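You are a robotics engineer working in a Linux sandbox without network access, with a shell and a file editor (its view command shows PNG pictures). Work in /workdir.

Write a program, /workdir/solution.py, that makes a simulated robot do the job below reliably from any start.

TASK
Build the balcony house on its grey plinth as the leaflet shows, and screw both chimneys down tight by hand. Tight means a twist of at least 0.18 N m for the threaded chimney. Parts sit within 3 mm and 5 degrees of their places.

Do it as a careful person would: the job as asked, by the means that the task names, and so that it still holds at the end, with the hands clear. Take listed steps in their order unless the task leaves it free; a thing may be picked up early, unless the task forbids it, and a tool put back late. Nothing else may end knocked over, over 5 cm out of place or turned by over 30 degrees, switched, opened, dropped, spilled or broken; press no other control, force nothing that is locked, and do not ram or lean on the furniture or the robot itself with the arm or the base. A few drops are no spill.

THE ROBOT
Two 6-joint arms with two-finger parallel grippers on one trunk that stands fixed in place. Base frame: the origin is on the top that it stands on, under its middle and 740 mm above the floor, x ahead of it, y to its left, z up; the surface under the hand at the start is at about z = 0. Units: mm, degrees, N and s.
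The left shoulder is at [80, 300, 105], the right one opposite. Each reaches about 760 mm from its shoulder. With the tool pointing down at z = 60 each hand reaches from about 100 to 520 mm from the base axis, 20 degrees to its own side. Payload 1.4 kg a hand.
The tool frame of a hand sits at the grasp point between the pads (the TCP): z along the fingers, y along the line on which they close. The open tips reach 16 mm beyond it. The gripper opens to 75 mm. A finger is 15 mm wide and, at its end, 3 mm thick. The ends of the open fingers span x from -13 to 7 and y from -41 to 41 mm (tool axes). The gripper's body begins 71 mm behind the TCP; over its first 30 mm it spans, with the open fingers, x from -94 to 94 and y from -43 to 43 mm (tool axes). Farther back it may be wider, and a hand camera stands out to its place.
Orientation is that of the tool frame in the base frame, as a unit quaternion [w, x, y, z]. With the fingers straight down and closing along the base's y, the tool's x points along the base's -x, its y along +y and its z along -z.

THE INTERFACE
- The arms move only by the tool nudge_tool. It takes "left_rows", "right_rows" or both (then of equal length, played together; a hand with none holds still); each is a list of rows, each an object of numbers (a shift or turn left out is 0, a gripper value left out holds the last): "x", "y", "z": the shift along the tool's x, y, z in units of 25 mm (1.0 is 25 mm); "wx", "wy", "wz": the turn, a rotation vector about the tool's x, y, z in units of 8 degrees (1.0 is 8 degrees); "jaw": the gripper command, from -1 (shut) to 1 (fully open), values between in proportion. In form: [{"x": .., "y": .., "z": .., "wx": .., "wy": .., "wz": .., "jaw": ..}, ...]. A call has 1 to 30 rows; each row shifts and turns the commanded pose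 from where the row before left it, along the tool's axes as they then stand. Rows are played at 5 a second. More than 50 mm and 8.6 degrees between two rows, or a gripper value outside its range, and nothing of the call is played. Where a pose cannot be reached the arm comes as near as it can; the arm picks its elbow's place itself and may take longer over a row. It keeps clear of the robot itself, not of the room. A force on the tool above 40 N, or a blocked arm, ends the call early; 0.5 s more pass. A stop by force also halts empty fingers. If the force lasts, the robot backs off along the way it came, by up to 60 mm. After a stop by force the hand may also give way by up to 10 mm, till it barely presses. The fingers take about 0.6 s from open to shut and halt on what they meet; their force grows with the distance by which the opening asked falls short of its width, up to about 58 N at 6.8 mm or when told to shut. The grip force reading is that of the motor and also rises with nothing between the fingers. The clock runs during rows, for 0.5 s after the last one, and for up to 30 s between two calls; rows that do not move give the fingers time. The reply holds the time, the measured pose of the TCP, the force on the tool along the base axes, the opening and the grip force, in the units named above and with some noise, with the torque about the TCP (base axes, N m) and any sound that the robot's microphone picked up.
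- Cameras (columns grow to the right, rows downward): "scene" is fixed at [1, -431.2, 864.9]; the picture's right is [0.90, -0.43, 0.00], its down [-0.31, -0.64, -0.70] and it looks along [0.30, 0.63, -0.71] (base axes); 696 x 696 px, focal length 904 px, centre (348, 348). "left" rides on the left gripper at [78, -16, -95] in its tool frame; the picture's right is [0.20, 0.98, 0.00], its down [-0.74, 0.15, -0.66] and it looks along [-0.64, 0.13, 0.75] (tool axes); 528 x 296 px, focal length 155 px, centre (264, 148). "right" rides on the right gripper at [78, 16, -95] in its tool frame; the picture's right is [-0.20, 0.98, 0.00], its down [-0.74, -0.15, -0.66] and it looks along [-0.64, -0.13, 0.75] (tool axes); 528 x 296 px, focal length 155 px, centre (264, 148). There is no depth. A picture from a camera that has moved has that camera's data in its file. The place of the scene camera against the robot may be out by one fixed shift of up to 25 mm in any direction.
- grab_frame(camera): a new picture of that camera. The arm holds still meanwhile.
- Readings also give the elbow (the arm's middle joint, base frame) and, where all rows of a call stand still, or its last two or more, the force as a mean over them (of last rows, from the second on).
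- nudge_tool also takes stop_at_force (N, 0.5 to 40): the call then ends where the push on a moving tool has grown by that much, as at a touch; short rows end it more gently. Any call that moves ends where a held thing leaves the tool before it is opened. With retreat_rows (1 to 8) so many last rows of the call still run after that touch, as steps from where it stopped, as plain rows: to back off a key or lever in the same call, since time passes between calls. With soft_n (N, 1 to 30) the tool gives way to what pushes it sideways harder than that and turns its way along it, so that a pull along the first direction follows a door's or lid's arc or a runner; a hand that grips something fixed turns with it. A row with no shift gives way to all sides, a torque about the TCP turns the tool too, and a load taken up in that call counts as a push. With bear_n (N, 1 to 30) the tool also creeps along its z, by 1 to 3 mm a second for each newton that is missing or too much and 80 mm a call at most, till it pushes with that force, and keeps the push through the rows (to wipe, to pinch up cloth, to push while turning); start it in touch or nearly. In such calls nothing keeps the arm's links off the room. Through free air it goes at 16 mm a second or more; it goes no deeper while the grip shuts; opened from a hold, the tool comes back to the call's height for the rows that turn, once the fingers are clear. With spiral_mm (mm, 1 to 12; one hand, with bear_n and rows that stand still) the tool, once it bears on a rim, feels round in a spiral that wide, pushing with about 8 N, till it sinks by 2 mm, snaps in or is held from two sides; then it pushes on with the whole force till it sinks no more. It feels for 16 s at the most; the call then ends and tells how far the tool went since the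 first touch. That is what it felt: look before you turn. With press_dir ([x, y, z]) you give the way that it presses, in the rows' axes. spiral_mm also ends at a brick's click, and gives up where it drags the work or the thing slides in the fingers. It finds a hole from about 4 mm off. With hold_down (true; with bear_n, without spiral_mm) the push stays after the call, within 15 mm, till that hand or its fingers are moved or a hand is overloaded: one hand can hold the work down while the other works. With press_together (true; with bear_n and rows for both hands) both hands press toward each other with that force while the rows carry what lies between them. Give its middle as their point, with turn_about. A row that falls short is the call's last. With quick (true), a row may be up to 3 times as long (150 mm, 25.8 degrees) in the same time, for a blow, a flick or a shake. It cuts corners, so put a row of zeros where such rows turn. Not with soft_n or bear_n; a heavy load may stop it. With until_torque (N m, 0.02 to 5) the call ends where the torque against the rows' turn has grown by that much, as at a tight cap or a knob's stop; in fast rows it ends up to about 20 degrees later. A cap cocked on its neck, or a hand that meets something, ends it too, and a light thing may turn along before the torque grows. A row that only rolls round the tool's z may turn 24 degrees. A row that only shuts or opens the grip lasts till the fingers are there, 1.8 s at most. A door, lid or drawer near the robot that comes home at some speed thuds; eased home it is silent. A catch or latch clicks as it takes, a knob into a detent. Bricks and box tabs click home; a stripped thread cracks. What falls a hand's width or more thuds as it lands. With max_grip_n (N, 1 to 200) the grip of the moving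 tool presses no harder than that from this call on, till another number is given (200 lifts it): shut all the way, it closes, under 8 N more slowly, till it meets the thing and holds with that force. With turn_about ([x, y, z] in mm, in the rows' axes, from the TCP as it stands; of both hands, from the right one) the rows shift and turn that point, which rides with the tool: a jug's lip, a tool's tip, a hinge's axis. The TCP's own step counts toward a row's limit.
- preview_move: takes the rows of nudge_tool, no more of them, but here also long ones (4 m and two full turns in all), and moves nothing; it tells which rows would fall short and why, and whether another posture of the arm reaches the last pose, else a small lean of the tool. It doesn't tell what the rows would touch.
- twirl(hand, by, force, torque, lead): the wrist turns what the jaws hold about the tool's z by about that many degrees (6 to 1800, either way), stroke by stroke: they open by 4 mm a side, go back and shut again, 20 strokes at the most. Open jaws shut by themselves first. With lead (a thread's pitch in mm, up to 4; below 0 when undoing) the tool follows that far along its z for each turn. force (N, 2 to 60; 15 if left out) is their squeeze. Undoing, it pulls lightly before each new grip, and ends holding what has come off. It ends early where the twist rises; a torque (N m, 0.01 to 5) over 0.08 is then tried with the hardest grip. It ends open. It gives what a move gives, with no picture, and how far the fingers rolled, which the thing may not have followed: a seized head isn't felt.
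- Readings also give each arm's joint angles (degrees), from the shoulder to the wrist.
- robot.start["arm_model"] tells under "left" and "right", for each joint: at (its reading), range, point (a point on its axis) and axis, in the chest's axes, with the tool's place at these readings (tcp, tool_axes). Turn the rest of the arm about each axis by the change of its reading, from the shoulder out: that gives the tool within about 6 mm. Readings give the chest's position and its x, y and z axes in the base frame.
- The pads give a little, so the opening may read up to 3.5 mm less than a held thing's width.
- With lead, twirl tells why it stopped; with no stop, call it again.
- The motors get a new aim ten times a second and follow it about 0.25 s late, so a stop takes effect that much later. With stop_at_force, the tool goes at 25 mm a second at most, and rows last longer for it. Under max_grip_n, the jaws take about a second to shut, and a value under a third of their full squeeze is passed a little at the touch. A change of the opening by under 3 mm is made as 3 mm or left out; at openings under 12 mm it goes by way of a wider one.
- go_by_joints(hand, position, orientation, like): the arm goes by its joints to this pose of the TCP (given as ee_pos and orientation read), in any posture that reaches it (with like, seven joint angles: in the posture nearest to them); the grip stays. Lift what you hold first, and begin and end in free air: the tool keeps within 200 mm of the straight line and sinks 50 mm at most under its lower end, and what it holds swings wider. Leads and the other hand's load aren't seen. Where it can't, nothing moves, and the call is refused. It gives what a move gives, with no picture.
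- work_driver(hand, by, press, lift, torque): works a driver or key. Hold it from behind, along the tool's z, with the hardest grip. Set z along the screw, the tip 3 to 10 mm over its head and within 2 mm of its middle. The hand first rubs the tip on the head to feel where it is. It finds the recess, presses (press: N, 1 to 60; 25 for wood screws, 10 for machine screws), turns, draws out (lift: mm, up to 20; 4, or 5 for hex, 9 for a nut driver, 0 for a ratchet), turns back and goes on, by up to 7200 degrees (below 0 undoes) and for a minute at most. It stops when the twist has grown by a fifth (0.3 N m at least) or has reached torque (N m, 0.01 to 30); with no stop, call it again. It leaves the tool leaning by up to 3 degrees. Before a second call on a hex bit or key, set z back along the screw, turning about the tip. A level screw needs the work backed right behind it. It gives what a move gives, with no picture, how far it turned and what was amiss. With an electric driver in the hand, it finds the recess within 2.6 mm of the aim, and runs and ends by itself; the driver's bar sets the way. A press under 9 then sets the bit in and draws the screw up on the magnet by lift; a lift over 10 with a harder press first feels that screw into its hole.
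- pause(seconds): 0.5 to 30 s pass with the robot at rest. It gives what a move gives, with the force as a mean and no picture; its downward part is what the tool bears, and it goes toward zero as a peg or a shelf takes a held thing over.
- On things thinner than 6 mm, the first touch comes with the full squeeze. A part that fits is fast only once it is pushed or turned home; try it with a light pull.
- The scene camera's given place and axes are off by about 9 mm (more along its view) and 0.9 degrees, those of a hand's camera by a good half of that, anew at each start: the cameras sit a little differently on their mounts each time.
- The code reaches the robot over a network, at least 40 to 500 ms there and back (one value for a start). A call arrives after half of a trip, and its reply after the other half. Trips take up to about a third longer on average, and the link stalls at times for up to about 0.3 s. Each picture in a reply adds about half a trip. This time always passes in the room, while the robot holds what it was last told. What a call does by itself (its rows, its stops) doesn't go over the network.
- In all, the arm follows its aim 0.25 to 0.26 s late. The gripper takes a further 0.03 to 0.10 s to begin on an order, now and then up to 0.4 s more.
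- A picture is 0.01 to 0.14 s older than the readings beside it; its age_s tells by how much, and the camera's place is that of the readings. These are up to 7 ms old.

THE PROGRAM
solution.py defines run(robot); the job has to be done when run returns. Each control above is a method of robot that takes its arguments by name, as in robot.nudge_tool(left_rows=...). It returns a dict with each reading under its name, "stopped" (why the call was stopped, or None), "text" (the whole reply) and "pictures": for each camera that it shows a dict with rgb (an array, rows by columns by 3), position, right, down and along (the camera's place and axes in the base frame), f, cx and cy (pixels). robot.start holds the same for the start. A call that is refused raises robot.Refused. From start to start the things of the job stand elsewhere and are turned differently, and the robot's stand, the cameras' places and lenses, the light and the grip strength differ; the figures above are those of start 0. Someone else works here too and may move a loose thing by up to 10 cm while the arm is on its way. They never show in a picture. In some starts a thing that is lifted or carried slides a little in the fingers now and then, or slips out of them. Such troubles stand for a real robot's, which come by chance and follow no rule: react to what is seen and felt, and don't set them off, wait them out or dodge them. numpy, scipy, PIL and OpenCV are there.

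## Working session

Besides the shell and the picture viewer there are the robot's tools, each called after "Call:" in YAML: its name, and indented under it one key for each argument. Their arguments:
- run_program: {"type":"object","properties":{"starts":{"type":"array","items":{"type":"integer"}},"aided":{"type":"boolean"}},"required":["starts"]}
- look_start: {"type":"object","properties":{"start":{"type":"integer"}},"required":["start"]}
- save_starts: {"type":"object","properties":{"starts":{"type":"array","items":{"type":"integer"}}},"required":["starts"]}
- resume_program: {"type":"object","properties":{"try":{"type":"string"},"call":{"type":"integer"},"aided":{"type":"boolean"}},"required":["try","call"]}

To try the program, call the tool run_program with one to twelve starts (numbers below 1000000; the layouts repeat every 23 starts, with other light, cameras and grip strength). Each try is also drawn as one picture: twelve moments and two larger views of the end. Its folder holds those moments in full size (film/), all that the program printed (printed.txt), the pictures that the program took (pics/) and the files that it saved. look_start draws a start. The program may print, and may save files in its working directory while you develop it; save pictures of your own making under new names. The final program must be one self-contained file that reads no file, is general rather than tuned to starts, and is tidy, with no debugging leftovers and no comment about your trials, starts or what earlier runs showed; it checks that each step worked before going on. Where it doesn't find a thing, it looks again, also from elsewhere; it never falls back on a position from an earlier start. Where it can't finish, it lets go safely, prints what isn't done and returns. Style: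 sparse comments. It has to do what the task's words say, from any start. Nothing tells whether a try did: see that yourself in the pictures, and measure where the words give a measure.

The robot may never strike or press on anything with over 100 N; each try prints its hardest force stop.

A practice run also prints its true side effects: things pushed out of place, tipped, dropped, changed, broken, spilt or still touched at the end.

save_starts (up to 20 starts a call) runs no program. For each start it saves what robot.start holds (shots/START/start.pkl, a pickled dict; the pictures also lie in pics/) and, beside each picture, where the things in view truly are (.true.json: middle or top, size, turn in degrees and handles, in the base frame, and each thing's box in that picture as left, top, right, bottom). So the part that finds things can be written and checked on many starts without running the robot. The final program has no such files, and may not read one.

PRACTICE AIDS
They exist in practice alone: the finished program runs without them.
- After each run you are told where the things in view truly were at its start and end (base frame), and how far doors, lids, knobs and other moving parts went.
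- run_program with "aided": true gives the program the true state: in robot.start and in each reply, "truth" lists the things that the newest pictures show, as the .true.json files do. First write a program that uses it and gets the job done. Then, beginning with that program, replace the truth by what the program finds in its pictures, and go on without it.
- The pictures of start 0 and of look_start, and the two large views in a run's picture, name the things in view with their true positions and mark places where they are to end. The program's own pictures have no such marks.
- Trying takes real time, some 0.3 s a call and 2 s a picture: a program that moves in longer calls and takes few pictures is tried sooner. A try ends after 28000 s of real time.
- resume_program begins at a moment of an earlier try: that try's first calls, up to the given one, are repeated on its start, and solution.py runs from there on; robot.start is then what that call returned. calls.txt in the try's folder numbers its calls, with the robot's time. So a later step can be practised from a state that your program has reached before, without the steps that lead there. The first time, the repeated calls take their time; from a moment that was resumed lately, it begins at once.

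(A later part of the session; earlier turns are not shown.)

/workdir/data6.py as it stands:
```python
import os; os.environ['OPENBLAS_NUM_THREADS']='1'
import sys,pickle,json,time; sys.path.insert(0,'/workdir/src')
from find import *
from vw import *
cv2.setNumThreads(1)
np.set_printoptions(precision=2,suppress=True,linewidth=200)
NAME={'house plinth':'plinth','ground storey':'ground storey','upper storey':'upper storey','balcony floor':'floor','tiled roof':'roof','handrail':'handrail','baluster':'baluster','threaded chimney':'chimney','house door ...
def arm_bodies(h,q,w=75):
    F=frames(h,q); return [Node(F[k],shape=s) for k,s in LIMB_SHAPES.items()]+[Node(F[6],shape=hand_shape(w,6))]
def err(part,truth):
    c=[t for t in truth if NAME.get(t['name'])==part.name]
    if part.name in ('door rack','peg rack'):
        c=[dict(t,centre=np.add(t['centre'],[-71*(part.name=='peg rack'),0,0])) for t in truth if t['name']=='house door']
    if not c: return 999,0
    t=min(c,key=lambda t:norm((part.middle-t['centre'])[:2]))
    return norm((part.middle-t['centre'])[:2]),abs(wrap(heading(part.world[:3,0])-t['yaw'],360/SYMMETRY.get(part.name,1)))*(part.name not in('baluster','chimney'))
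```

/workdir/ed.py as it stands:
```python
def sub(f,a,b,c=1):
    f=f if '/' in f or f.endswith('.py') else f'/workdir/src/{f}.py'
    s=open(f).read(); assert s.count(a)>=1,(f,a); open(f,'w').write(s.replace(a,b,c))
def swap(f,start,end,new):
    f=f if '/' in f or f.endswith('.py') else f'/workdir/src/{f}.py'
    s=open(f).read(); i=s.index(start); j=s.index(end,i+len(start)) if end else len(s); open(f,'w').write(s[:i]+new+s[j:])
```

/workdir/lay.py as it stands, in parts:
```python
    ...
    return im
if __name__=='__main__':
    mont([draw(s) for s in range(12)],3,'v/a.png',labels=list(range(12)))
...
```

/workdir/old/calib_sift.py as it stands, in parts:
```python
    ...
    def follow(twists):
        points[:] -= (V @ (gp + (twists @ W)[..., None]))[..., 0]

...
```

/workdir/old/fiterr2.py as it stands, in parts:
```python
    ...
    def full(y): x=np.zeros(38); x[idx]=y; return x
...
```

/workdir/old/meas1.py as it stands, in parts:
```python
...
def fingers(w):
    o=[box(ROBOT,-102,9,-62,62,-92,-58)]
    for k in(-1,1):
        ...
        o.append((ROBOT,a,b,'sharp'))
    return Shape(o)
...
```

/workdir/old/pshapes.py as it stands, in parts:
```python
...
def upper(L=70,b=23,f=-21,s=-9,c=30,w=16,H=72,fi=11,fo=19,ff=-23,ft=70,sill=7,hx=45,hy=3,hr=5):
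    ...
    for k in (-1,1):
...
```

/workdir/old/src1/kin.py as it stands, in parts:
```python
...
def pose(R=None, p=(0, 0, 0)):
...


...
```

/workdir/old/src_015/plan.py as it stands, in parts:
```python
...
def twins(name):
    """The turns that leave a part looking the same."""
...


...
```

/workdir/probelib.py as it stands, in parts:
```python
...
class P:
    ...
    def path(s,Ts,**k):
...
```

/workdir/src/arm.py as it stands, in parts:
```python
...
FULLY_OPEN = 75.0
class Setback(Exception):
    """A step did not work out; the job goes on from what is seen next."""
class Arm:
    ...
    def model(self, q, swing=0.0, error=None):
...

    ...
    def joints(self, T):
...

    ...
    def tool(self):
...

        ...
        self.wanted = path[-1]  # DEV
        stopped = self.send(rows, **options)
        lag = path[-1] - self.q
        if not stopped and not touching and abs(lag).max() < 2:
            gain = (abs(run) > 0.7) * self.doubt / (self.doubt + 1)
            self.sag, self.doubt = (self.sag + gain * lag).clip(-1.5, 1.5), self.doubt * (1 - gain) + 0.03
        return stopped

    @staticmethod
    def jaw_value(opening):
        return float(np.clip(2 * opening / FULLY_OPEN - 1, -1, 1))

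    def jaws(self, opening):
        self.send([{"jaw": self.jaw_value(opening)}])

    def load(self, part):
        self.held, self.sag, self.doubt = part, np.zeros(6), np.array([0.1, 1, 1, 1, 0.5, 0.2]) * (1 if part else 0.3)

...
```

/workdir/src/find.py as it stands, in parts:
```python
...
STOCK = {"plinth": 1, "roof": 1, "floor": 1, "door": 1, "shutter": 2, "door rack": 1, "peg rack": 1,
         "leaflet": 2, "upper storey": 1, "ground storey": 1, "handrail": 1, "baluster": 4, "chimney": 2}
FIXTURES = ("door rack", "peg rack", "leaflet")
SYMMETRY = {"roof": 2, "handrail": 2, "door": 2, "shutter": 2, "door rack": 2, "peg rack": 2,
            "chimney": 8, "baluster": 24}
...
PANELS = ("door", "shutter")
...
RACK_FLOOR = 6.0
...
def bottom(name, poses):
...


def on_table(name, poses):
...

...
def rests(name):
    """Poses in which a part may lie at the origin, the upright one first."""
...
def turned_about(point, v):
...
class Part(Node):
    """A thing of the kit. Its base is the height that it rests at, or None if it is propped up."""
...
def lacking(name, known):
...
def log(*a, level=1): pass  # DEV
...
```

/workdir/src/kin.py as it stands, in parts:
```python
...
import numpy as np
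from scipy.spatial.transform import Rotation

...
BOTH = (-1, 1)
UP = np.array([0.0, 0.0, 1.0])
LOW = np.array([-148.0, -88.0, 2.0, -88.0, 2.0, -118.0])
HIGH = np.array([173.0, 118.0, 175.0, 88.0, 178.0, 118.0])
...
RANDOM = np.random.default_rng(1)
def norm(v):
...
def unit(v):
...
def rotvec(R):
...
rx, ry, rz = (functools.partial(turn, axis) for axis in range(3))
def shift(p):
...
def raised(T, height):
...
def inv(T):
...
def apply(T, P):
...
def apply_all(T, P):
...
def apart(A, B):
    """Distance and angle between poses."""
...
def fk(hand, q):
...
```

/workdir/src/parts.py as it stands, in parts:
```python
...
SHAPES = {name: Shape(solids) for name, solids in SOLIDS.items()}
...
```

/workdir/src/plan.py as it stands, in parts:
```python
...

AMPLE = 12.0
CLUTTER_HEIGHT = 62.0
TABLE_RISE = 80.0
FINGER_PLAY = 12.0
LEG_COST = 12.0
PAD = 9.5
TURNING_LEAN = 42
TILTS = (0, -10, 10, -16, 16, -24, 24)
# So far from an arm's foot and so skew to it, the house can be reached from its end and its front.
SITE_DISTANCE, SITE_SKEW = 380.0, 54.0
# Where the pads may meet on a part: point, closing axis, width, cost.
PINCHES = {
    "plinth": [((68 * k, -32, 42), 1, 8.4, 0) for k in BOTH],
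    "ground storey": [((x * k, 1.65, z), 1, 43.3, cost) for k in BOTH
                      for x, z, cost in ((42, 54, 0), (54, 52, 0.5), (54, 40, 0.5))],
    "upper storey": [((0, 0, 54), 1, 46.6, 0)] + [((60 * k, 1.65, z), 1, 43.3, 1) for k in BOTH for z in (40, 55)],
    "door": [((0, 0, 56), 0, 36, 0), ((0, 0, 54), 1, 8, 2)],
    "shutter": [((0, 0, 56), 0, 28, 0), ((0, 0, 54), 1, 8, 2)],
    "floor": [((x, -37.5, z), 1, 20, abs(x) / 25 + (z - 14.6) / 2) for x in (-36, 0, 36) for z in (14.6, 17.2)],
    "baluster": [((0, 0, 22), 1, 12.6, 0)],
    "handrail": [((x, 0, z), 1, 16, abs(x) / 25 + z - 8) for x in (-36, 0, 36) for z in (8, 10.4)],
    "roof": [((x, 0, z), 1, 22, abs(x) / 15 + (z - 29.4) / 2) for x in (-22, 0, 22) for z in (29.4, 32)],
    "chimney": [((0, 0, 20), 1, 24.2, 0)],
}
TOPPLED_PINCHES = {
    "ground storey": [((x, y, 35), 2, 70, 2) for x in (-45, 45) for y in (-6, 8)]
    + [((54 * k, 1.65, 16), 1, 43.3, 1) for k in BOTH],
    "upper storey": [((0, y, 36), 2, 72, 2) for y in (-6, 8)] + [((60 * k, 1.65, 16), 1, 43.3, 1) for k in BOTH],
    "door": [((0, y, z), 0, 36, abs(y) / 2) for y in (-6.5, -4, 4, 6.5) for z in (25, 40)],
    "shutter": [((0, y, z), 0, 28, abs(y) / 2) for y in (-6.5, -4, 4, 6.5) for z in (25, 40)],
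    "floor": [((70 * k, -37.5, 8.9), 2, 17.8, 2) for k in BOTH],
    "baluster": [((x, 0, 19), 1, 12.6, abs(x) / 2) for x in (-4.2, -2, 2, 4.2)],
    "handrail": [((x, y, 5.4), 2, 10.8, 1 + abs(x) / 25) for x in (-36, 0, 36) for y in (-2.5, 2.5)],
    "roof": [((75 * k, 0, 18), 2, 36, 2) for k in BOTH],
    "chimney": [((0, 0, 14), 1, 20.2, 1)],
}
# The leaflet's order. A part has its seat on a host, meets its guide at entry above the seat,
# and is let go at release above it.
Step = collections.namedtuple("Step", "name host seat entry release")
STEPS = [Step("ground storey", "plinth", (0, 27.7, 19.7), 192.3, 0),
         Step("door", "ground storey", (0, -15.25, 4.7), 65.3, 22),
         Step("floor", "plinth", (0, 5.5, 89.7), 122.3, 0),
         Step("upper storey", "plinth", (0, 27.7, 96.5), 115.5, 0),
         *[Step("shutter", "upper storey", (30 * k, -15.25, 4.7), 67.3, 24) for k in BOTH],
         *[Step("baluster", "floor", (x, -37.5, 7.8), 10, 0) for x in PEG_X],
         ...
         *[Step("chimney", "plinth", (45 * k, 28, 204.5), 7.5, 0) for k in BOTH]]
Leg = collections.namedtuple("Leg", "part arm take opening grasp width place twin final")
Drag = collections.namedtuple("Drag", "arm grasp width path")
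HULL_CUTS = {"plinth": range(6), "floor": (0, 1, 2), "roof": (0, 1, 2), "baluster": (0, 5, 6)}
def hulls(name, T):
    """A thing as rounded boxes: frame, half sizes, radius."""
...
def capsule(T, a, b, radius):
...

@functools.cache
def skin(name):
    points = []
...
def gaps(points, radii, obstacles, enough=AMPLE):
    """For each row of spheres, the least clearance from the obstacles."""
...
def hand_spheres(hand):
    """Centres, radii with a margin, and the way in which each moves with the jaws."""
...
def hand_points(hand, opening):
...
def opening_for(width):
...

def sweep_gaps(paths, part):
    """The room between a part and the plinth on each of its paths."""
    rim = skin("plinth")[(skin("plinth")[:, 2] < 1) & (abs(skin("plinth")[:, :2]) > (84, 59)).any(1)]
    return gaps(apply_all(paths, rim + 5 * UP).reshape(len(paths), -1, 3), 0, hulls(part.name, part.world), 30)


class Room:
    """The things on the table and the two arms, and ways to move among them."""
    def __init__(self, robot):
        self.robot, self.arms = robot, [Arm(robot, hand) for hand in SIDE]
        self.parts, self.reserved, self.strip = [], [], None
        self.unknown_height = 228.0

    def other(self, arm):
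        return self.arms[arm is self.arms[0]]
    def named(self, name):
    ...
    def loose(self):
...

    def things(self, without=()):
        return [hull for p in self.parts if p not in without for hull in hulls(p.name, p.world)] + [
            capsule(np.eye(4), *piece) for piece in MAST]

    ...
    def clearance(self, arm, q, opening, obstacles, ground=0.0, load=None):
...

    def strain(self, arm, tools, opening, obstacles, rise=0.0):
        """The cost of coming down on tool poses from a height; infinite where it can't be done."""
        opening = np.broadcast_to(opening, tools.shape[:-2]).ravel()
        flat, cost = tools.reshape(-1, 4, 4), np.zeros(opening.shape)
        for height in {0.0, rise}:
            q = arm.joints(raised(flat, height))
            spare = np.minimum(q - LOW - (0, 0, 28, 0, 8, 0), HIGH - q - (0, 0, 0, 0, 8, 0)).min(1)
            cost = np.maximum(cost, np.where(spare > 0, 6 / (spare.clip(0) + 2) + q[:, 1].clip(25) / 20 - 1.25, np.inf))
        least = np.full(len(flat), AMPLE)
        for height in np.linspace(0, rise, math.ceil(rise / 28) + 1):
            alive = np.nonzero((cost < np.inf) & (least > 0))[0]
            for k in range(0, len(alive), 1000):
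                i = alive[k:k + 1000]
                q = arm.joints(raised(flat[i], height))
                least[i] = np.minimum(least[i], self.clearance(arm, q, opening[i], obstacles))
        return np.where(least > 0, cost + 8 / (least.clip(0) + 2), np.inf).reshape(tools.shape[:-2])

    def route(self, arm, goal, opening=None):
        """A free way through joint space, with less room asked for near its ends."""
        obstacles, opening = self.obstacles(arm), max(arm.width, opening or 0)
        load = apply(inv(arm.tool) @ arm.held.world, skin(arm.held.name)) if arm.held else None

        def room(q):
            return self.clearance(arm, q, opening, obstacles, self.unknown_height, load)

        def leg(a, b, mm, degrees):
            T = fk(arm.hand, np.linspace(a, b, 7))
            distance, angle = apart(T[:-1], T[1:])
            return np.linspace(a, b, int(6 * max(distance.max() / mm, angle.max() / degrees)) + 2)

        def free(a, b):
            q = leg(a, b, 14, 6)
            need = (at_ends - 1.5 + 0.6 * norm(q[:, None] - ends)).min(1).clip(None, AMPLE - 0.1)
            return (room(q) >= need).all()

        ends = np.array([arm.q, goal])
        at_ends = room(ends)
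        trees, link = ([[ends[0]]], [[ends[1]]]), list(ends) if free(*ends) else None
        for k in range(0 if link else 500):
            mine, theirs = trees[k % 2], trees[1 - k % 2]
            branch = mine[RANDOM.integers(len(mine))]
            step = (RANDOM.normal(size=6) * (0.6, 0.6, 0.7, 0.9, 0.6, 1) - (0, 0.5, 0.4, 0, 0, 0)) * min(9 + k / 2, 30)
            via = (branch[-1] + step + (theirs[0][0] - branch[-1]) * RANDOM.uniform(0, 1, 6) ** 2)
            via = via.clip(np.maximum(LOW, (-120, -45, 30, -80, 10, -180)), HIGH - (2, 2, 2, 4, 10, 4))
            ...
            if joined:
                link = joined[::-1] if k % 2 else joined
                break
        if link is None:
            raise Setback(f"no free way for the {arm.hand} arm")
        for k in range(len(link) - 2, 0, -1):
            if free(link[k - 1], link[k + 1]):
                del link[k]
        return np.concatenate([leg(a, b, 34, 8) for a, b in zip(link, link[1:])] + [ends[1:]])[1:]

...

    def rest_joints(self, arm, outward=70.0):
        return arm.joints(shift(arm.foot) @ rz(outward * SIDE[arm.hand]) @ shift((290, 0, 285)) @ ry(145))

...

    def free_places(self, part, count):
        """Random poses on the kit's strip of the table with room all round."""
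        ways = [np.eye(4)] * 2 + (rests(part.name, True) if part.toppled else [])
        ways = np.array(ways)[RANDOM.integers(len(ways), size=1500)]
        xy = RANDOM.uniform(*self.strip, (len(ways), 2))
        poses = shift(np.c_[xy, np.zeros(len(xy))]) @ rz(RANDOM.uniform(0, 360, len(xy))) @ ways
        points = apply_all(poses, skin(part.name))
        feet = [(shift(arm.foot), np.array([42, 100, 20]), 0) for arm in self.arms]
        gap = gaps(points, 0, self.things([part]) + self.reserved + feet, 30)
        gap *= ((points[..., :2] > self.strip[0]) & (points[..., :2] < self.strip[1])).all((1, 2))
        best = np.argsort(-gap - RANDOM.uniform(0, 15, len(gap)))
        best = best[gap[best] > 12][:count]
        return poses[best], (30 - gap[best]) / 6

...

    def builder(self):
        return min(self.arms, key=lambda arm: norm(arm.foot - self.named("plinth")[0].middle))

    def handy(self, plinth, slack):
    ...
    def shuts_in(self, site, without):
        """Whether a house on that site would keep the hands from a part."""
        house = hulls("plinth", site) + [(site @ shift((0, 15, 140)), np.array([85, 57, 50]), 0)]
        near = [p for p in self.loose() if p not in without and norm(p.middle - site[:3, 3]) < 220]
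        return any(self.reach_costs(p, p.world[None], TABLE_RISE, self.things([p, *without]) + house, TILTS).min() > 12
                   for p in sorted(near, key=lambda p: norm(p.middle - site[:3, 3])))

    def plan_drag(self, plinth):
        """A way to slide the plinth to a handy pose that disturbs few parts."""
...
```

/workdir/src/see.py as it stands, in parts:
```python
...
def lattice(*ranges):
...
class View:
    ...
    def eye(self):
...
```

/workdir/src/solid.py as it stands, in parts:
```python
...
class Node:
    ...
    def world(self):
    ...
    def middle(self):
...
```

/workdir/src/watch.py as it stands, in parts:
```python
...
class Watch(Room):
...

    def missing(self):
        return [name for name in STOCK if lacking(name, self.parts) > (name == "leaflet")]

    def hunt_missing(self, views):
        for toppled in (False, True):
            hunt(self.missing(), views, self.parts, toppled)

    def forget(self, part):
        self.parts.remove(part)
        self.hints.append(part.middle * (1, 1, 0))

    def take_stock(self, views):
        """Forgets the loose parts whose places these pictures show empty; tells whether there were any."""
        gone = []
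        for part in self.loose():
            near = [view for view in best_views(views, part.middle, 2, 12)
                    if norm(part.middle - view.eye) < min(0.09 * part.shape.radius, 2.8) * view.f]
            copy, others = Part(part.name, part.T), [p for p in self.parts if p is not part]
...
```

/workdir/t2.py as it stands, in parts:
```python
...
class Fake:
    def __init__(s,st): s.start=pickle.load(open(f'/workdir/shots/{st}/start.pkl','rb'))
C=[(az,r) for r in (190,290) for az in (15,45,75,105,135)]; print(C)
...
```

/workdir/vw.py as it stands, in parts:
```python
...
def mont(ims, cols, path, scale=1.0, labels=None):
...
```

```bash
cd /workdir && cat > /tmp/e1.py <<'EOF'
from ed import *
swap('plan','AMPLE = 12.0','# The leaflet\'s order.','''AMPLE = 12.0
CLUTTER_HEIGHT = 62.0
CARRY_HEIGHT = 26.0
TABLE_RISE = 80.0
FINGER_PLAY = 12.0
LEG_COST = 12.0
PAD = 9.5
TURNING_LEAN = 42
MOST_LEAN = 76
# Ways to take a grasp: its tilt out of true, and the play of the open fingers.
SQUARELY = ((0, FINGER_PLAY),)
ANYHOW = SQUARELY + ((0, 5),) + tuple((k * tilt, FINGER_PLAY + tilt / 2) for tilt in (10, 16, 24) for k in BOTH)
# So far from an arm's foot and so skew to it, the house can be reached from its end and its front.
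SITE_DISTANCE, SITE_SKEW = 380.0, 54.0


def spots(xs, ys, zs, axis, width, cost):
    return [(point, axis, width, cost) for point in itertools.product(xs, ys, zs)]


def storey_spots(height):
    return (spots((-58, 58), [1.65], [16], 1, 43.3, 1)
            + spots((-56, 0, 56), (-6, 11), [height / 2], 2, height, 5))


def panel_spots(half):
    return (spots([0], (-3.4, 3.4), (12, 31, 52), 0, 2 * half, 1) + spots([0], (-5.8, 5.8), (42, 52), 0, 2 * half, 3)
            + spots([0], (-3.4, 3.4), [31.4], 2, 62.8, 4) + spots((7 - half, half - 7), [0], (8, 31), 1, 8, 3))


# Where the pads may meet on a part: point, closing axis, width, cost.
PINCHES = {
    "plinth": spots((-68, 68), [-32], [42], 1, 8.4, 0),
    "ground storey": spots((-42, 42), [1.65], [54], 1, 43.3, 0) + spots((-54, 54), [1.65], (40, 52), 1, 43.3, 0.5),
    "upper storey": spots([0], [0], [54], 1, 46.6, 0) + spots((-60, 60), [1.65], (40, 55), 1, 43.3, 1),
    "door": [((0, 0, 56), 0, 36, 0), ((0, 0, 54), 1, 8, 2)],
    "shutter": [((0, 0, 56), 0, 28, 0), ((0, 0, 54), 1, 8, 2)],
    "floor": [((x, -37.5, z), 1, 20, abs(x) / 25 + (z - 14.6) / 2) for x in (-36, 0, 36) for z in (14.6, 17.2)],
    "baluster": [((0, 0, 22), 1, 12.6, 0)],
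    "handrail": [((x, 0, z), 1, 16, abs(x) / 25 + z - 8) for x in (-36, 0, 36) for z in (8, 10.4)],
    "roof": [((x, 0, z), 1, 22, abs(x) / 15 + (z - 29.4) / 2) for x in (-22, 0, 22) for z in (29.4, 32)],
    "chimney": [((0, 0, 20), 1, 24.2, 0)],
}
# More of them, for a part that has fallen over or is hard to get at.
SPARE_PINCHES = {
    "ground storey": storey_spots(70) + spots((-19, 19), [0], (16, 54), 1, 46.6, 2),
    "upper storey": storey_spots(72) + spots([0], [0], [16], 1, 46.6, 1),
    "door": panel_spots(18),
    "shutter": panel_spots(14),
    "floor": spots((-68, 68), [-37.5], [14.6], 1, 20, 8) + spots((-66, 0, 66), [-37.5], [8.9], 2, 17.8, 5)
    + spots((-66, 0, 66), [35], [3.4], 2, 6.8, 4),
    "baluster": spots((-1.2, 1.2), [0], [22], 1, 12.6, 1) + spots((-3.5, 3.5), [0], [24], 1, 12.6, 2)
    + spots((-1.2, 1.2), [0], [19.7], 2, 39.4, 4),
    "handrail": spots((-63, 63), [0], [8], 1, 16, 8) + spots((-63, 63), (-3, 3), [5.4], 2, 10.8, 8)
    + spots((-36, 0, 36), (-6, 6), [5.4], 2, 10.8, 2),
    "roof": spots((-70, 70), [0], [29.4], 1, 22, 14) + spots((-72, 72), [0], [18], 2, 36, 8)
    + spots((-24, 0, 24), (-9, 9), [18], 2, 36, 3),
    "chimney": spots([0], [0], [13], 1, 22.5, 2) + spots((-2, 2), [0], [15], 2, 30, 5),
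}
# From these attitudes a part drops upright when it is let go.
TIPPED = {"handrail": [rx(40)], "roof": [rx(42)], "floor": [rx(-35), rx(35), ry(-30), ry(30)]}
''')
sub('plan','Leg = collections.namedtuple("Leg", "part arm take opening grasp width place twin final")','Leg = collections.namedtuple("Leg", "part arm take opening grasp width place rest twin final")')
swap('plan','@functools.cache\ndef grasps(','def sweep_gaps(','''def backed(tools, distance):
    """Tool poses drawn back as steeply as the plane of the fingers allows."""
    across = tools[..., :3, 1]
    return shift(distance * unit(UP - across * across[..., 2:])) @ tools


@functools.cache
def grasps(name, spare=False):
    """Tool poses in a part's frame, with their widths and costs."""
    found = []
    for point, axis, width, cost in PINCHES[name] + (SPARE_PINCHES[name] if spare else []):
        across = (rz(90), np.eye(4), rx(90))[axis]
        flips = (0,) if name in SYMMETRY and axis < 2 else (0, 180)
        points, radii = hand_points("left", opening_for(width))
        for flip, lean in itertools.product(flips, range(-180, 180, 15) if spare else range(-42, 71, 7)):
            T = shift(point) @ across @ rz(flip) @ ry(180 - lean) @ shift(-PAD * UP)
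            if gaps(apply(T, points)[None], radii, hulls(name, np.eye(4)))[0] > 0:
                awkward = abs(lean - TURNING_LEAN) / 5 if name == "chimney" else abs(lean) / 30
                found.append((T, width, cost + (0 if spare else awkward)))
    return tuple(np.array(column) for column in zip(*found))


def takes(name, spare, ways):
    """Each grasp on each twin in each way: tool poses, openings and costs."""
    tools, widths, costs = grasps(name, spare)
    twin, tilt, play = (np.array(column) for column in zip(*[(T, *way) for T in twins(name) for way in ways]))
    tools = twin @ tools[:, None] @ shift(PAD * UP) @ rx(tilt) @ raised(np.eye(4), -PAD - abs(tilt) / 7)
    return tools, np.minimum(widths[:, None] + play, FULLY_OPEN), (costs[:, None] + abs(play - FINGER_PLAY)) / 2


def between(arm, a, b, mm, degrees):
    """Evenly spaced postures from one to another."""
    T = fk(arm.hand, np.linspace(a, b, 7))
    distance, angle = apart(T[:-1], T[1:])
    return np.linspace(a, b, int(6 * max(distance.max() / mm, angle.max() / degrees)) + 2)


def leeway(q):
    return np.minimum(q - LOW - (0, 0, 28, 0, 8, 0), HIGH - q - (0, 0, 0, 0, 8, 0)).min(-1)


def carried(arm):
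    return apply(inv(arm.tool) @ arm.held.world, skin(arm.held.name)) if arm.held else None


''')
sub('plan','''        self.unknown_height = 228.0

''','''        self.setbacks = 0

''')
sub('plan','''    def things(self, without=()):''','''    def missing(self):
        return [name for name in STOCK if lacking(name, self.parts) > (name == "leaflet")]

    @property
    def unknown_height(self):
        """How high things may reach that are not in the model."""
        if self.strip is None:
            return 228.0
        return max([CLUTTER_HEIGHT] + [2 * SHAPES[name].radius + 15 for name in self.missing() if name not in FIXTURES])

    def clutter(self):
        """Blocks over the table round the kit's strip."""
        half = (self.strip[1] - self.strip[0]) / 2 + (5, 25)
        return [(shift((*(self.strip.mean(0) + (half + 1000) * way), 0)), np.array([1000, 1000, CLUTTER_HEIGHT]), 0)
                for way in ((1, 0), (0, -1), (0, 1))]

    def things(self, without=()):''')
swap('plan','    def strain(','        ends = np.array([arm.q, goal])','''    def strain(self, arm, tools, opening, obstacles, rise=0.0):
        """The cost of coming down on tool poses from a height; infinite where it can't be done."""
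        opening = np.broadcast_to(opening, tools.shape[:-2]).ravel()
        flat, costs = tools.reshape(-1, 4, 4), np.full(len(opening), np.inf)
        steep = np.nonzero(flat[:, 2, 2] < -math.cos(math.radians(MOST_LEAN)))[0]
        centres, radii, side = hand_spheres(arm.hand)
        for i in np.array_split(steep, len(steep) // 2000 + 1):
            i = i[(flat[i, 2, :3] @ centres.T + np.outer(flat[i, 2, 1] * opening[i], side) - radii).min(1) > -flat[i, 2, 3]]
            cost, least = np.zeros(len(i)), np.full(len(i), AMPLE)
            for height in np.roll(np.linspace(rise, 0, math.ceil(rise / 28) + 1), 1):
                q = arm.joints(backed(flat[i], height))
                cost = np.maximum(cost, 6 / (leeway(q).clip(0) + 2) + q[:, 1].clip(25) / 20 - 1.25)
                alive = leeway(q) > 0
                if alive.any():
                    least[alive] = np.minimum(least[alive], self.clearance(arm, q[alive], opening[i[alive]], obstacles))
                i, cost, least = (x[alive & (least > 0)] for x in (i, cost, least))
            costs[i] = cost + 8 / (least + 2)
        return costs.reshape(tools.shape[:-2])

    def low_route(self, arm, goal):
        """A way that keeps the held part level and near the free table, so that it can't fall far."""
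        load, obstacles, ends = carried(arm), self.obstacles(arm), np.array([arm.tool, goal])
        points, D = apply_all(ends, load), goal @ inv(arm.tool)
        (here, there), lows = points.mean(1) * (1, 1, 0), points[..., 2].min(1)
        levels = np.sort(np.r_[lows, np.arange(CARRY_HEIGHT, 285, 28)])
        swivel = math.degrees(math.atan2(D[1, 0] - D[0, 1], D[0, 0] + D[1, 1]))
        tilt = rotvec((rz(-swivel) @ D)[:3, :3])
        for yaw in (swivel, swivel - math.copysign(360, swivel)):
            last = int(max(norm(there - here) / 30, math.hypot(yaw, norm(tilt)) / 7.5)) + 2
            cells = np.intp(lattice(range(last + 1), range(-6, 7), range(len(levels)))).reshape(-1, 3)
            share = cells[:, :1] / last
            tools = rz(yaw * share[:, 0]) @ turned_about(0 * UP, tilt * share) @ arm.tool
            wanted = here + share * (there - here) + 28 * cells[:, 1:2] * unit(np.cross(UP, there - here))
            tools[:, :3, 3] = wanted - tools[:, :3, :3] @ load.mean(0)
            tools[:, 2, 3] = levels[cells[:, 2]] - (tools[:, 2, :3] @ load.T).min(1)
            q = arm.joints(tools)
            column = (cells[:, 0] % last == 0) & (cells[:, 1] == 0)
            cells, tools, q, column = (x[column | (leeway(q) > 0)] for x in (cells, tools, q, column))
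            first, final = (norm(cells - (k * last, 0, levels.searchsorted(lows[k]))).argmin() for k in (0, 1))
            free = self.clearance(arm, q, arm.width, obstacles + self.clutter(), 4, load) > 7
            free[column] = (self.clearance(arm, q[column], arm.width, obstacles) > -2) & (leeway(q[column]) > -4)
            cost = 1 + levels[cells[:, 2]].clip(0, 160) / 25 + 4 * (1 - gaps(apply_all(tools, load), 0, obstacles, 32).clip(0) / 32) * 3
            a, b = cKDTree(cells).query_pairs(1.8, output_type="ndarray").T
            jump = abs(q[a] - q[b]).max(1)
            length = (np.maximum(norm(tools[a, :3, 3] - tools[b, :3, 3]), 4 * jump) + 1) * (cost[a] + cost[b])
            for _ in range(8):
                open_ = free[a] & free[b] & (jump < 30)
                graph = coo_matrix((length[open_], (a[open_], b[open_])), (len(q), len(q)))
                onward, nodes = dijkstra(graph, False, final, True)[1], [first]
                while onward[nodes[-1]] >= 0:
                    nodes.append(onward[nodes[-1]])
                if nodes[-1] != final:
                    break
                hops = np.array([nodes[:-1], nodes[1:]])
                tight = self.clearance(arm, q[hops].mean(0), arm.width, obstacles, 0, load) < 5
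                hit = hops[tight & ~column[hops]]
                if not len(hit):
                    return np.concatenate([between(arm, *q[hop], 42, 8.2)[1:] for hop in hops.T] + [q[[final]]])
                free[hit] = False
        log("no low route")  # DEV
        return self.route(arm, arm.joints(goal))

    def route(self, arm, goal, opening=None):
        """A free way through joint space, with less room asked for near its ends."""
        obstacles, opening, load, ground = self.obstacles(arm), max(arm.width, opening or 0), carried(arm), self.unknown_height

        def room(q):
            return self.clearance(arm, q, opening, obstacles, ground, load)

        def free(a, b):
            q = between(arm, a, b, 14, 6)
            need = (at_ends - 1.5 + 0.6 * norm(q[:, None] - ends)).min(1).clip(None, AMPLE - 0.1)
            return (room(q) >= need).all()

''')
swap('plan','        return np.concatenate([leg(a, b, 34, 8)','    def rest_joints(','''        return np.concatenate([between(arm, a, b, 34, 8) for a, b in zip(link, link[1:])] + [ends[1:]])[1:]

    def travel(self, arm, goal, opening=None):
        arm.follow(self.route(arm, goal, opening), opening)

''')
swap('plan','    def free_places(','    def builder(','''    def free_places(self, part, count, spare):
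        """Random places on the kit's strip with room all round: where to let go, where the part then rests, costs."""
        ways = [(T, T) for T in rests(part.name)[:None if spare else 1]]
        for T in TIPPED.get(part.name, []) * spare:
            edge = part.shape.corners[apply(T, part.shape.corners)[:, 2].argmin()]
            ways += [(shift(edge + 6 * UP) @ T @ shift(-edge), np.eye(4))] * 2
        ways = RANDOM.choice(np.array(ways), 1500)
        size = np.ptp(apply_all(ways[:, 1], part.shape.corners), axis=1)
        xy = RANDOM.uniform(*self.strip, (len(ways), 2))
        poses = (shift(np.c_[xy, np.zeros(len(xy))]) @ rz(RANDOM.uniform(0, 360, len(xy))))[:, None] @ ways
        points = apply_all(poses[:, 1], skin(part.name))
        feet = [(shift(arm.foot), np.array([42, 100, 20]), 0) for arm in self.arms]
        gap = gaps(points, 0, self.things([part]) + self.reserved + feet, 30)
        gap *= ((points[..., :2] > self.strip[0]) & (points[..., :2] < self.strip[1])).all((1, 2))
        best = np.argsort(-gap - RANDOM.uniform(0, 15, len(gap)))
        best = best[gap[best] > 12][:count]
        return poses[best, 0], poses[best, 1], ((30 - gap) / 6 + (size[:, 2] / size[:, :2].min(1) - 1.6).clip(0))[best]

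    def reach_costs(self, poses, rise, obstacles, tools, openings, costs):
        """Costs by pose, arm, grasp and way of taking that grasp."""
        return np.stack([self.strain(arm, poses[:, None, None] @ tools, openings, obstacles, rise)
                         for arm in self.arms], 1) + costs

    def blocker(self, part, pose, rise, ways):
        """A loose part that keeps the hands from a pose."""
        near = sorted((p for p in self.loose() if p is not part), key=lambda p: norm(p.middle - pose[:3, 3]))
        for k, other in enumerate(near[:7]):
            if self.reach_costs(pose[None], rise, self.things([part] + near[:k + 1]), *ways).min() < np.inf:
                return other
        raise Setback(f"neither hand can get at the {part.name} or its place")

    def next_leg(self, part, goal=None, rise=0.0, depth=0):
        """The next carry that brings a part nearer to its goal, or with none out of the way."""
        obstacles = self.things([part])
        if depth > 3:
            raise Setback(f"the {part.name} is hemmed in")
        if goal is not None and self.reach_costs(goal[None], rise, obstacles, *takes(part.name, False, SQUARELY)).min() == np.inf:
            return self.next_leg(self.blocker(part, goal, rise, takes(part.name, False, SQUARELY)), depth=depth + 1)
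        for spare, ways in itertools.product((False, True)[part.upset:], (SQUARELY, ANYHOW)):
            start = self.reach_costs(part.world[None], TABLE_RISE, obstacles, *takes(part.name, spare, ways))[0]
            leg = start.min() < np.inf and self.first_leg(part, goal, rise, spare, ways, start)
            if leg:
                return leg
        return self.next_leg(self.blocker(part, part.world, TABLE_RISE, takes(part.name, True, ANYHOW)), depth=depth + 1)

    def first_leg(self, part, goal, rise, spare, ways, start):
        """Tries ever more places to change the grasp at, till a short chain of carries is found."""
        obstacles, square = self.things([part]), takes(part.name, spare, SQUARELY)
        start = start + RANDOM.uniform(0, 2 * min(self.setbacks, 4), start.shape)
        stops = [Stop(part.world, part.world, np.inf, np.inf, start, start)]
        if goal is not None:
            arrive = self.reach_costs(goal[None], rise, obstacles, *square)[0]
            arrive[self.arms.index(self.other(self.builder()))] += 5
            stops.append(Stop(goal, goal, 0, 0, arrive, arrive))
        for batch in range(14):
            arrive, leave = (np.array([getattr(s, way).min(2).ravel() for s in stops]) for way in ("arrive", "leave"))
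            legs = np.array([(arrive + row).min(1) for row in leave]) + LEG_COST + [s.cost for s in stops]
            to_go = np.array([s.to_go for s in stops])
            for _ in range(4):
                to_go = np.minimum(to_go, (legs + to_go).min(1))
            if to_go[0] < LEG_COST * (2.1 + 0.6 * batch if batch < 13 else 99):
                n = (legs[0] + to_go).argmin()
                (tools, widths, _), (tool, opening, _) = grasps(part.name, spare), takes(part.name, spare, ways)
                a, g = divmod((leave[0] + arrive[n]).argmin(), len(tools))
                k, twin = start[a, g].argmin(), twins(part.name)[stops[n].arrive[a, g].argmin()]
                self.dbg = batch, to_go[0], k % len(ways), spare  # DEV
                return Leg(part, self.arms[a], tool[g, k], opening[g, k], tools[g], widths[g],
                           stops[n].place, stops[n].rest, twin, stops[n].place is goal)
            places, rested, costs = self.free_places(part, np.clip((9000 if spare else 2500) // square[2].size, 6, 60), spare)
            for place, rest, cost, arrive in zip(places, rested, costs, self.reach_costs(places, TABLE_RISE, obstacles, *square)):
                leave = arrive if np.allclose(place, rest) else self.reach_costs(rest[None], TABLE_RISE, obstacles, *square)[0]
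                stops.append(Stop(place, rest, cost, 8 * LEG_COST * (goal is not None) + 8 * (rest[2, 2] < 0.9), arrive, leave))
        return None

''')
sub('plan','Drag = collections','Stop = collections.namedtuple("Stop", "place rest cost to_go arrive leave")\nDrag = collections')
sub('plan','''self.reach_costs(p, p.world[None], TABLE_RISE, self.things([p, *without]) + house, TILTS).min() > 12
''','''self.reach_costs(p.world[None], TABLE_RISE, self.things([p, *without]) + house,
                                    *takes(p.name, p.upset, ANYHOW)).min() > 12
''')
sub('kin','from scipy.spatial.transform import Rotation','from scipy.sparse import coo_matrix\nfrom scipy.sparse.csgraph import dijkstra\nfrom scipy.spatial import cKDTree\nfrom scipy.spatial.transform import Rotation')
sub('arm','''    @staticmethod
    def jaw_value''','''    def follow(self, path, opening=None):
        if self.play(path, opening) or abs(self.q - path[-1]).max() > 6:
            raise Setback(f"the {self.hand} arm was stopped on its way")

    @staticmethod
    def jaw_value''')
EOF
python /tmp/e1.py 2>&1 || PYTHONPATH=/workdir python /tmp/e1.py
cat > dry.py <<'EOF'
import os; os.environ['OPENBLAS_NUM_THREADS']='1'
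import sys,pickle,json,time; sys.path.insert(0,'/workdir/src')
import plan
from plan import *
from lay import things
from data6 import NAME
np.set_printoptions(precision=1,suppress=True,linewidth=200)
NOTES=[]
plan.log=lambda *a,**k: NOTES.append(a[0])
OVER=24
class Fake:
    def __init__(s,st): s.start=pickle.load(open(f'/workdir/shots/{st}/start.pkl','rb'))
def room(st):
    R=Room(Fake(st)); R.rows=0; R.tt=0; R.hs=[]; R.paths=[]
    for t in things(st):
        n=NAME.get(t['name'])
        if not n: continue
        T=shift([*t['centre'][:2],RACK_FLOOR*(n in PANELS)])@rz(t['yaw'])
        if n=='baluster' and t['centre'][2]<12: T=shift([*t['centre'][:2],0])@rz(t['yaw'])@rests(n)[1]@shift([0,0,-20])
        R.parts.append(Part(n,T,RACK_FLOOR*(n in PANELS)))
        if n=='door':
            R.parts+= [Part('door rack',shift([*t['centre'][:2],0])@rz(-90)),Part('peg rack',shift([t['centre'][0]-71,t['centre'][1],0])@rz(-90))]
    pl=R.named('plinth')[0]; R.parts.append(Part('leaflet',shift([max([630]+[apply(p.world,p.shape.corners)[:,0].max()+105 for p in R.parts if abs(p.middle[1]-pl.middle[1])<230]),pl.middle[1],0])@rz(-90)))
    P=np.concatenate([apply(p.world,p.shape.corners) for p in R.loose()+[pl]]); R.strip=np.array([[40,P[:,1].min()],[455,P[:,1].max()]])
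    R.missing=lambda: []
    for a in R.arms: a.q=R.rest_joints(a)
    return R
def draw(R,label=''):
    k=0.3; im=np.zeros((int(800*k),int(1650*k),3),np.uint8)+30
    px=lambda p:(int((800-p[1])*k*8),int((720-p[0])*k*8))
    for s in (300,-300): cv2.circle(im,px((60,s)),int(40*k*8),(70,70,70),1,16,3)
    for p in R.parts:
        P=np.array([px(q) for q in apply(p.world,p.shape.corners)]); cv2.polylines(im,[cv2.convexHull(P)],True,(255,80,80) if p.upset else (255,255,255) if p.name!='plinth' else (255,255,0),1,16,3)
    cv2.putText(im,label,(5,15),0,0.45,(0,255,0))
    return im
def go(R,arm,p):
    arm.q=p[-1]; arm.node.T=arm.model(arm.q)[-1]; R.rows+=len(p)
def move(R,leg,rise):
    a=leg.arm; o=R.arms[a is R.arms[0]]; p=leg.part
    if abs(o.q-R.rest_joints(o)).max()>5: go(R,o,R.route(o,R.rest_joints(o)))
    go(R,a,R.route(a,a.joints(backed(p.world@leg.take,TABLE_RISE)),opening_for(leg.width)))
    l0=np.degrees(np.arccos(-(p.world@leg.take)[2,2]))
    go(R,a,[a.joints(raised(p.world@leg.take,CARRY_HEIGHT))])
    a.held=p; p.parent=a.node; p.T=inv(leg.grasp); a.width=leg.width
    NOTES.clear(); t=time.time(); path=R.low_route(a,backed(leg.place@leg.twin@leg.grasp,rise if leg.final else CARRY_HEIGHT)); R.tt=max(R.tt,time.time()-t)
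    R.hs+=list(bottom(p.name,a.model(path)[-1]@p.T)); go(R,a,path)
    if not leg.final: go(R,a,[a.joints(backed(leg.place@leg.twin@leg.grasp,TABLE_RISE))])
    a.held=None; p.parent=None; p.T=leg.rest; p.base=0.0; a.width=opening_for(leg.width)
    lean=np.degrees(np.arccos(-(leg.place@leg.twin@leg.grasp)[2,2]))
    return f"{p.name[:3].upper() if leg.final else p.name[:3]}{a.hand[0]}"+(f"(w{leg.width:.0f} {l0:.0f}>{lean:.0f} up{np.round(leg.rest[2,:3]).astype(int)})" if R.dbg[3] else f"{lean:.0f}")+f"{'F'*int(leg.width<9)}{'T%d'%R.dbg[2] if R.dbg[2] else ''}"+(f"[{R.dbg[0]}]" if R.dbg[0]>3 else '')+'^'*len(NOTES)
def site(R,out):
    pl=R.named('plinth')[0]
    if not R.handy(pl,6):
        d=R.plan_drag(pl); R.reserved=[h for T in d.path for h in hulls('plinth',T)[:1]]+[capsule(np.eye(4),d.path[-1][:3,3],d.arm.foot,45)]
        while True:
            b=[p for p in R.loose() if p.name not in('door','shutter') and sweep_gaps(d.path[None,1:],p)[0]<8]
            if not b: break
            out.append(move(R,R.next_leg(b[0]),0))
        out.append(f"DRAG{apart(d.path[0],d.path[-1])[0]:.0f}/{apart(d.path[0],d.path[-1])[1]:.0f}"); pl.T=d.path[-1]; R.reserved=R.reserved[-2:]
def do(R,s,out,p=None):
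    pl=R.named('plinth')[0]; goal=R.named(s.host)[0].world@shift(s.seat); p=p or min([p for p in R.loose() if p.name==s.name],key=lambda p:norm(p.middle-goal[:3,3]))
    for k in range(8):
        leg=R.next_leg(p,raised(goal,s.release),s.entry-s.release+OVER); out.append(move(R,leg,s.entry-s.release+OVER))
        if leg.final: p.parent=pl; p.T=inv(pl.world)@goal; return
    raise Setback('cycle')
if __name__=='__main__':
  for st in eval(sys.argv[1]):
    R=room(st); t=time.time(); out=[]
    try:
        site(R,out)
        for s in STEPS:
            if any(p.name==s.name for p in R.loose()): do(R,s,out)
    except Setback as e: out.append('!!!! '+str(e))
    print(st,f'{time.time()-t:.0f}s rows {R.rows} rt {R.tt:.1f} n{len(out)} low{np.mean(np.array(R.hs)<45):.2f}',' '.join(out),flush=True)
EOF
timeout 500 python dry.py "range(0,4)"
```

```text
0 4s rows 612 rt 0.3 n17 low0.28 DRAG31/21 grol0 GROl56 DOOl56 FLOl35 uppl7 UPPl49 SHUl49 SHUl49 BALl42 BALl14 BALl7 BALl35 HANl7 ROOl49 CHIl42 CHIl42
1 3s rows 657 rt 0.3 n17 low0.18 uppr42 DRAG15/38 grol14 GROr56 DOOr56 FLOr35 UPPr49 SHUr42 SHUr42 BALr14 BALr28 BALr42 BALr35 HANr49 ROOr56 CHIr42 CHIr42
2 4s rows 619 rt 0.5 n17 low0.34 DRAG6/26 grol0 GROl63 DOOl56 flol0 FLOl35 UPPl56 SHUl49 SHUl63 BALl7 BALl14 BALl28 BALl35 HANl7 ROOl42 CHIl42 CHIl42
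3 4s rows 760 rt 0.2 n17 low0.21 DRAG24/16 GROr63 DOOr56 FLOr35 UPPl63 SHUr42 SHUr49 BALr0 BALr7 BALr28 BALr42 hanl28 HANr7 rool0 ROOr42 CHIr42 CHIr42
```

```bash
cd /workdir && cat > dry2.py <<'EOF'
from dry import *
rng=np.random.default_rng(int(sys.argv[2]))
only=sys.argv[3:] 
for st in eval(sys.argv[1]):
    R=room(st); out=[]
    try: site(R,out)
    except Setback as e: print(st,'site',e); continue
    pl=R.named('plinth')[0]; seen=set()
    for s in STEPS:
        c=[p for p in R.loose() if p.name==s.name]
        if not c: continue
        p=c[0]; goal=R.named(s.host)[0].world@shift(s.seat)
        if (not only or s.name in only) and (only or s.name not in seen or rng.random()<0.2):
            seen.add(s.name)
            while True:
                k=rng.integers(0 if s.name not in PANELS+('baluster',) else 1,len(rests(s.name)))
                if s.name=='floor' and k==1: continue
                T=rz(rng.uniform(0,360))@rests(s.name)[k]@rng.choice(twins(s.name)); w=rng.random()**2
                T=shift((goal[:3,3]*(1-w)+p.middle*w+rng.normal(size=3)*60-apply(T,p.shape.middle))*(1,1,0))@T
                if gaps(apply(T,skin(s.name))[None],0,R.things([p])+[capsule(shift(a.foot),(0,0,0),(0,0,70),52) for a in R.arms])[0]>1 and all(gaps(apply(o.world,skin(o.name))[None],0,hulls(s.name,T))[0]>0 for o in R.parts if o is not p): break
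            p.T=T; p.base=0.0; out=[]; t=time.time(); im=draw(R,f'{st} {s.name} {k}')
            try: do(R,s,out,p)
            except Setback as e:
                out.append('!!!! '+str(e)); cv2.imwrite(f'v/dry_{st}_{s.name[:3]}.png',im[...,::-1])
                for a in R.arms: a.held=None; go(R,a,[R.rest_joints(a)])
            print(st,s.name[:4],k,f'{time.time()-t:.0f}s',' '.join(out),flush=True)
        p.parent=pl; p.T=inv(pl.world)@goal
EOF
rm -f v/dry_*; timeout 550 python dry2.py "range(0,3)" 0 > /tmp/a.txt 2>&1 & timeout 550 python dry2.py "range(3,6)" 0 > /tmp/b.txt 2>&1; wait; cat /tmp/a.txt /tmp/b.txt | tr -s ' ' | sort -k2,3 -s
```

```text
0 balu 1 1s ball(w39 0>0 up[0 1 0]) BALl(w13 45>45 up[0 0 1])
0 balu 1 0s BALl(w13 15>75 up[0 0 1])
1 balu 1 0s BALr(w13 15>75 up[0 0 1])T3^
2 balu 1 1s ball(w13 45>45 up[0 1 0]) BALl(w13 15>75 up[0 0 1])
2 balu 1 1s ball(w13 15>0 up[0 1 0])T1 BALl(w13 30>60 up[0 0 1])
3 balu 1 1s balr(w13 15>15 up[0 1 0]) BALr(w13 30>60 up[0 0 1])
3 balu 1 0s BALr(w13 45>45 up[0 0 1])
4 balu 1 1s balr(w13 30>30 up[0 1 0]) BALr(w13 15>75 up[0 0 1])
5 balu 1 1s ball(w13 45>45 up[0 1 0]) BALl(w13 15>75 up[0 0 1])
0 chim 0 0s chir42 CHIl42
1 chim 0 0s CHIr42
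4 chim 0 0s CHIr42
2 chim 1 0s chil(w24 50>50 up[0 1 0]) CHIl(w24 10>75 up[0 0 1])
5 chim 1 0s CHIl(w24 10>75 up[0 0 1])
1 chim 2 9s chir(w22 50>45 up[ 0 0 -1])T6[13] chil(w24 45>45 up[ 0 0 -1])[13] chil(w24 45>45 up[ 0 0 -1])[13] chil(w24 45>45 up[ 0 0 -1])[13] chil(w24 45>45 up[ 0 0 -1])[13] chil(w24 45>45 up[ 0 0 -1])[13] chil(w24 45>45 up[ 0 0 -1])[13] chil(w24 45>45 up[ 0 0 -1])[13] !!!! cycle
3 chim 2 8s chir(w24 45>45 up[ 0 0 -1])[13] chir(w24 45>45 up[ 0 0 -1])[13] chir(w24 45>45 up[ 0 0 -1])[13] chir(w24 45>45 up[ 0 0 -1])[13] chir(w24 45>45 up[ 0 0 -1])[13] chir(w24 45>45 up[ 0 0 -1])[13] chir(w24 45>45 up[ 0 0 -1])[13] chir(w24 45>45 up[ 0 0 -1])[13] !!!! cycle
0 door 2 1s dool(w8 30>60 up[0 0 1])F DOOl35
1 door 2 1s door(w8 38>60 up[0 0 1])FT6^ DOOr28
2 door 2 1s dool(w8 45>45 up[0 0 1])F[4] DOOl56
3 door 2 1s door(w8 30>30 up[-1 0 0])F[5] dool(w8 45>45 up[0 0 1])F DOOr56
4 door 2 1s door(w63 0>0 up[-1 0 0])[6]^ dool(w8 45>45 up[0 0 1])F DOOr56
5 door 2 1s dool(w8 30>30 up[-1 0 0])F[5] door(w8 30>60 up[0 0 1])F DOOl56
0 floo 2 2s flol(w7 30>60 up[0 0 1])F FLOl35
1 floo 2 2s flor(w7 30>60 up[0 0 1])F FLOr35
2 floo 2 2s flol(w7 15>56 up[0 0 1])F FLOl35
3 floo 2 2s flor(w7 30>60 up[0 0 1])F FLOr42
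4 floo 2 2s flor(w7 45>66 up[0 0 1])F FLOr35
5 floo 2 2s flol(w7 30>60 up[0 0 1])F flol0 FLOl35
0 grou 2 2s !!!! no free way for the left arm
2 grou 2 0s GROl(w43 45>45 up[0 0 1])
5 grou 2 0s GROl(w43 30>60 up[0 0 1])^
1 grou 4 0s grol(w43 60>60 up[1 0 0]) GROr(w43 30>60 up[0 0 1])
3 grou 5 1s grol(w43 15>75 up[-1 0 0])^ GROr(w43 30>60 up[0 0 1])
4 grou 5 1s grol(w43 15>15 up[ 0 0 -1]) grol(w43 15>75 up[1 0 0]) GROr(w43 45>45 up[0 0 1])^
2 hand 0 0s HANl42
3 hand 0 0s HANr7
4 hand 0 0s HANr7
5 hand 0 0s HANl7
0 hand 1 1s hanl(w11 15>52 up[0 0 1]) HANl7
1 hand 1 0s hanl(w11 30>56 up[0 0 1]) HANr7
3 roof 1 2s roor(w36 48>48 up[0 0 1])^ ROOr42
5 roof 1 1s rool(w36 62>62 up[0 0 1]) ROOl42
1 roof 2 0s !!!! neither hand can get at the roof or its place
2 roof 2 0s !!!! neither hand can get at the roof or its place
4 roof 2 0s !!!! neither hand can get at the roof or its place
0 roof 3 1s rool(w36 60>55 up[0 0 1]) ROOl42
0 shut 1 0s SHUl(w28 15>75 up[0 0 1])
3 shut 1 1s shur(w28 45>45 up[0 1 0]) SHUl(w28 15>75 up[0 0 1])
5 shut 1 0s !!!! neither hand can get at the shutter or its place
1 shut 2 0s shur(w8 30>60 up[0 0 1])F SHUr49
2 shut 2 0s shul(w8 30>60 up[0 0 1])F SHUl42
4 shut 2 1s shur(w8 30>30 up[-1 0 0])F[5]^ shur(w8 30>60 up[0 0 1])F SHUr49
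5 shut 2 1s shur(w8 45>45 up[0 0 1])F[4] SHUl35
4 uppe 0 1s uppl35 UPPr49
0 uppe 2 2s uppl(w72 45>45 up[-1 0 0])[5] uppl(w47 30>60 up[0 0 1])[4] UPPr63
1 uppe 2 1s uppl(w43 75>15 up[0 0 1])^ UPPr49
2 uppe 2 1s uppl(w72 45>45 up[-1 0 0]) UPPl(w43 45>45 up[0 0 1])^
3 uppe 2 1s uppl(w43 75>15 up[0 0 1]) UPPr56
5 uppe 4 1s uppl(w43 75>15 up[0 0 1]) UPPl42^
```

```bash
cd /workdir && cat > /tmp/e2.py <<'EOF'
from ed import *
sub('plan','range(-180, 180, 15) if spare','np.arange(-180, 180, 7.5) if spare')
swap('plan','# From these attitudes','# The leaflet\'s order','''# Let go in the first attitude, a part drops into the second.
TIPPED = {"handrail": [(rx(40), rx(0))], "roof": [(rx(42), rx(0))], "chimney": [(rx(102), rx(85.2))],
          "floor": [(T, rx(0)) for T in (rx(-35), rx(35), ry(-30), ry(30))]}
''')
swap('plan','        for T in TIPPED.get(','        ways = RANDOM.choice','''        for T, rest in TIPPED.get(part.name, []) * spare:
            edge, rest = part.shape.corners[apply(T, part.shape.corners)[:, 2].argmin()], on_table(part.name, rest)
            ways += [(shift(apply(rest, edge) + 5 * UP) @ T @ shift(-edge), rest)] * 2
''')
sub('plan','''            cost, least = np.zeros(len(i)), np.full(len(i), AMPLE)
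''','''            cost, least = np.zeros(len(i)), np.full(len(i), AMPLE)
''')
sub('plan','costs[i] = cost + 8 / (least + 2)','costs[i] = cost + 8 / (least + 2) + 15 * (flat[i, 2, 2] + 0.55).clip(0)')
EOF
python /tmp/e2.py; ls v/dry_*; python -c "
import cv2,glob
from vw import mont
mont([cv2.imread(f)[...,::-1] for f in sorted(glob.glob('v/dry_*'))],2,'v/a.png')"
```

```text
v/dry_0_gro.png
v/dry_1_chi.png
v/dry_1_roo.png
v/dry_2_roo.png
v/dry_3_chi.png
v/dry_4_roo.png
v/dry_5_shu.png
```

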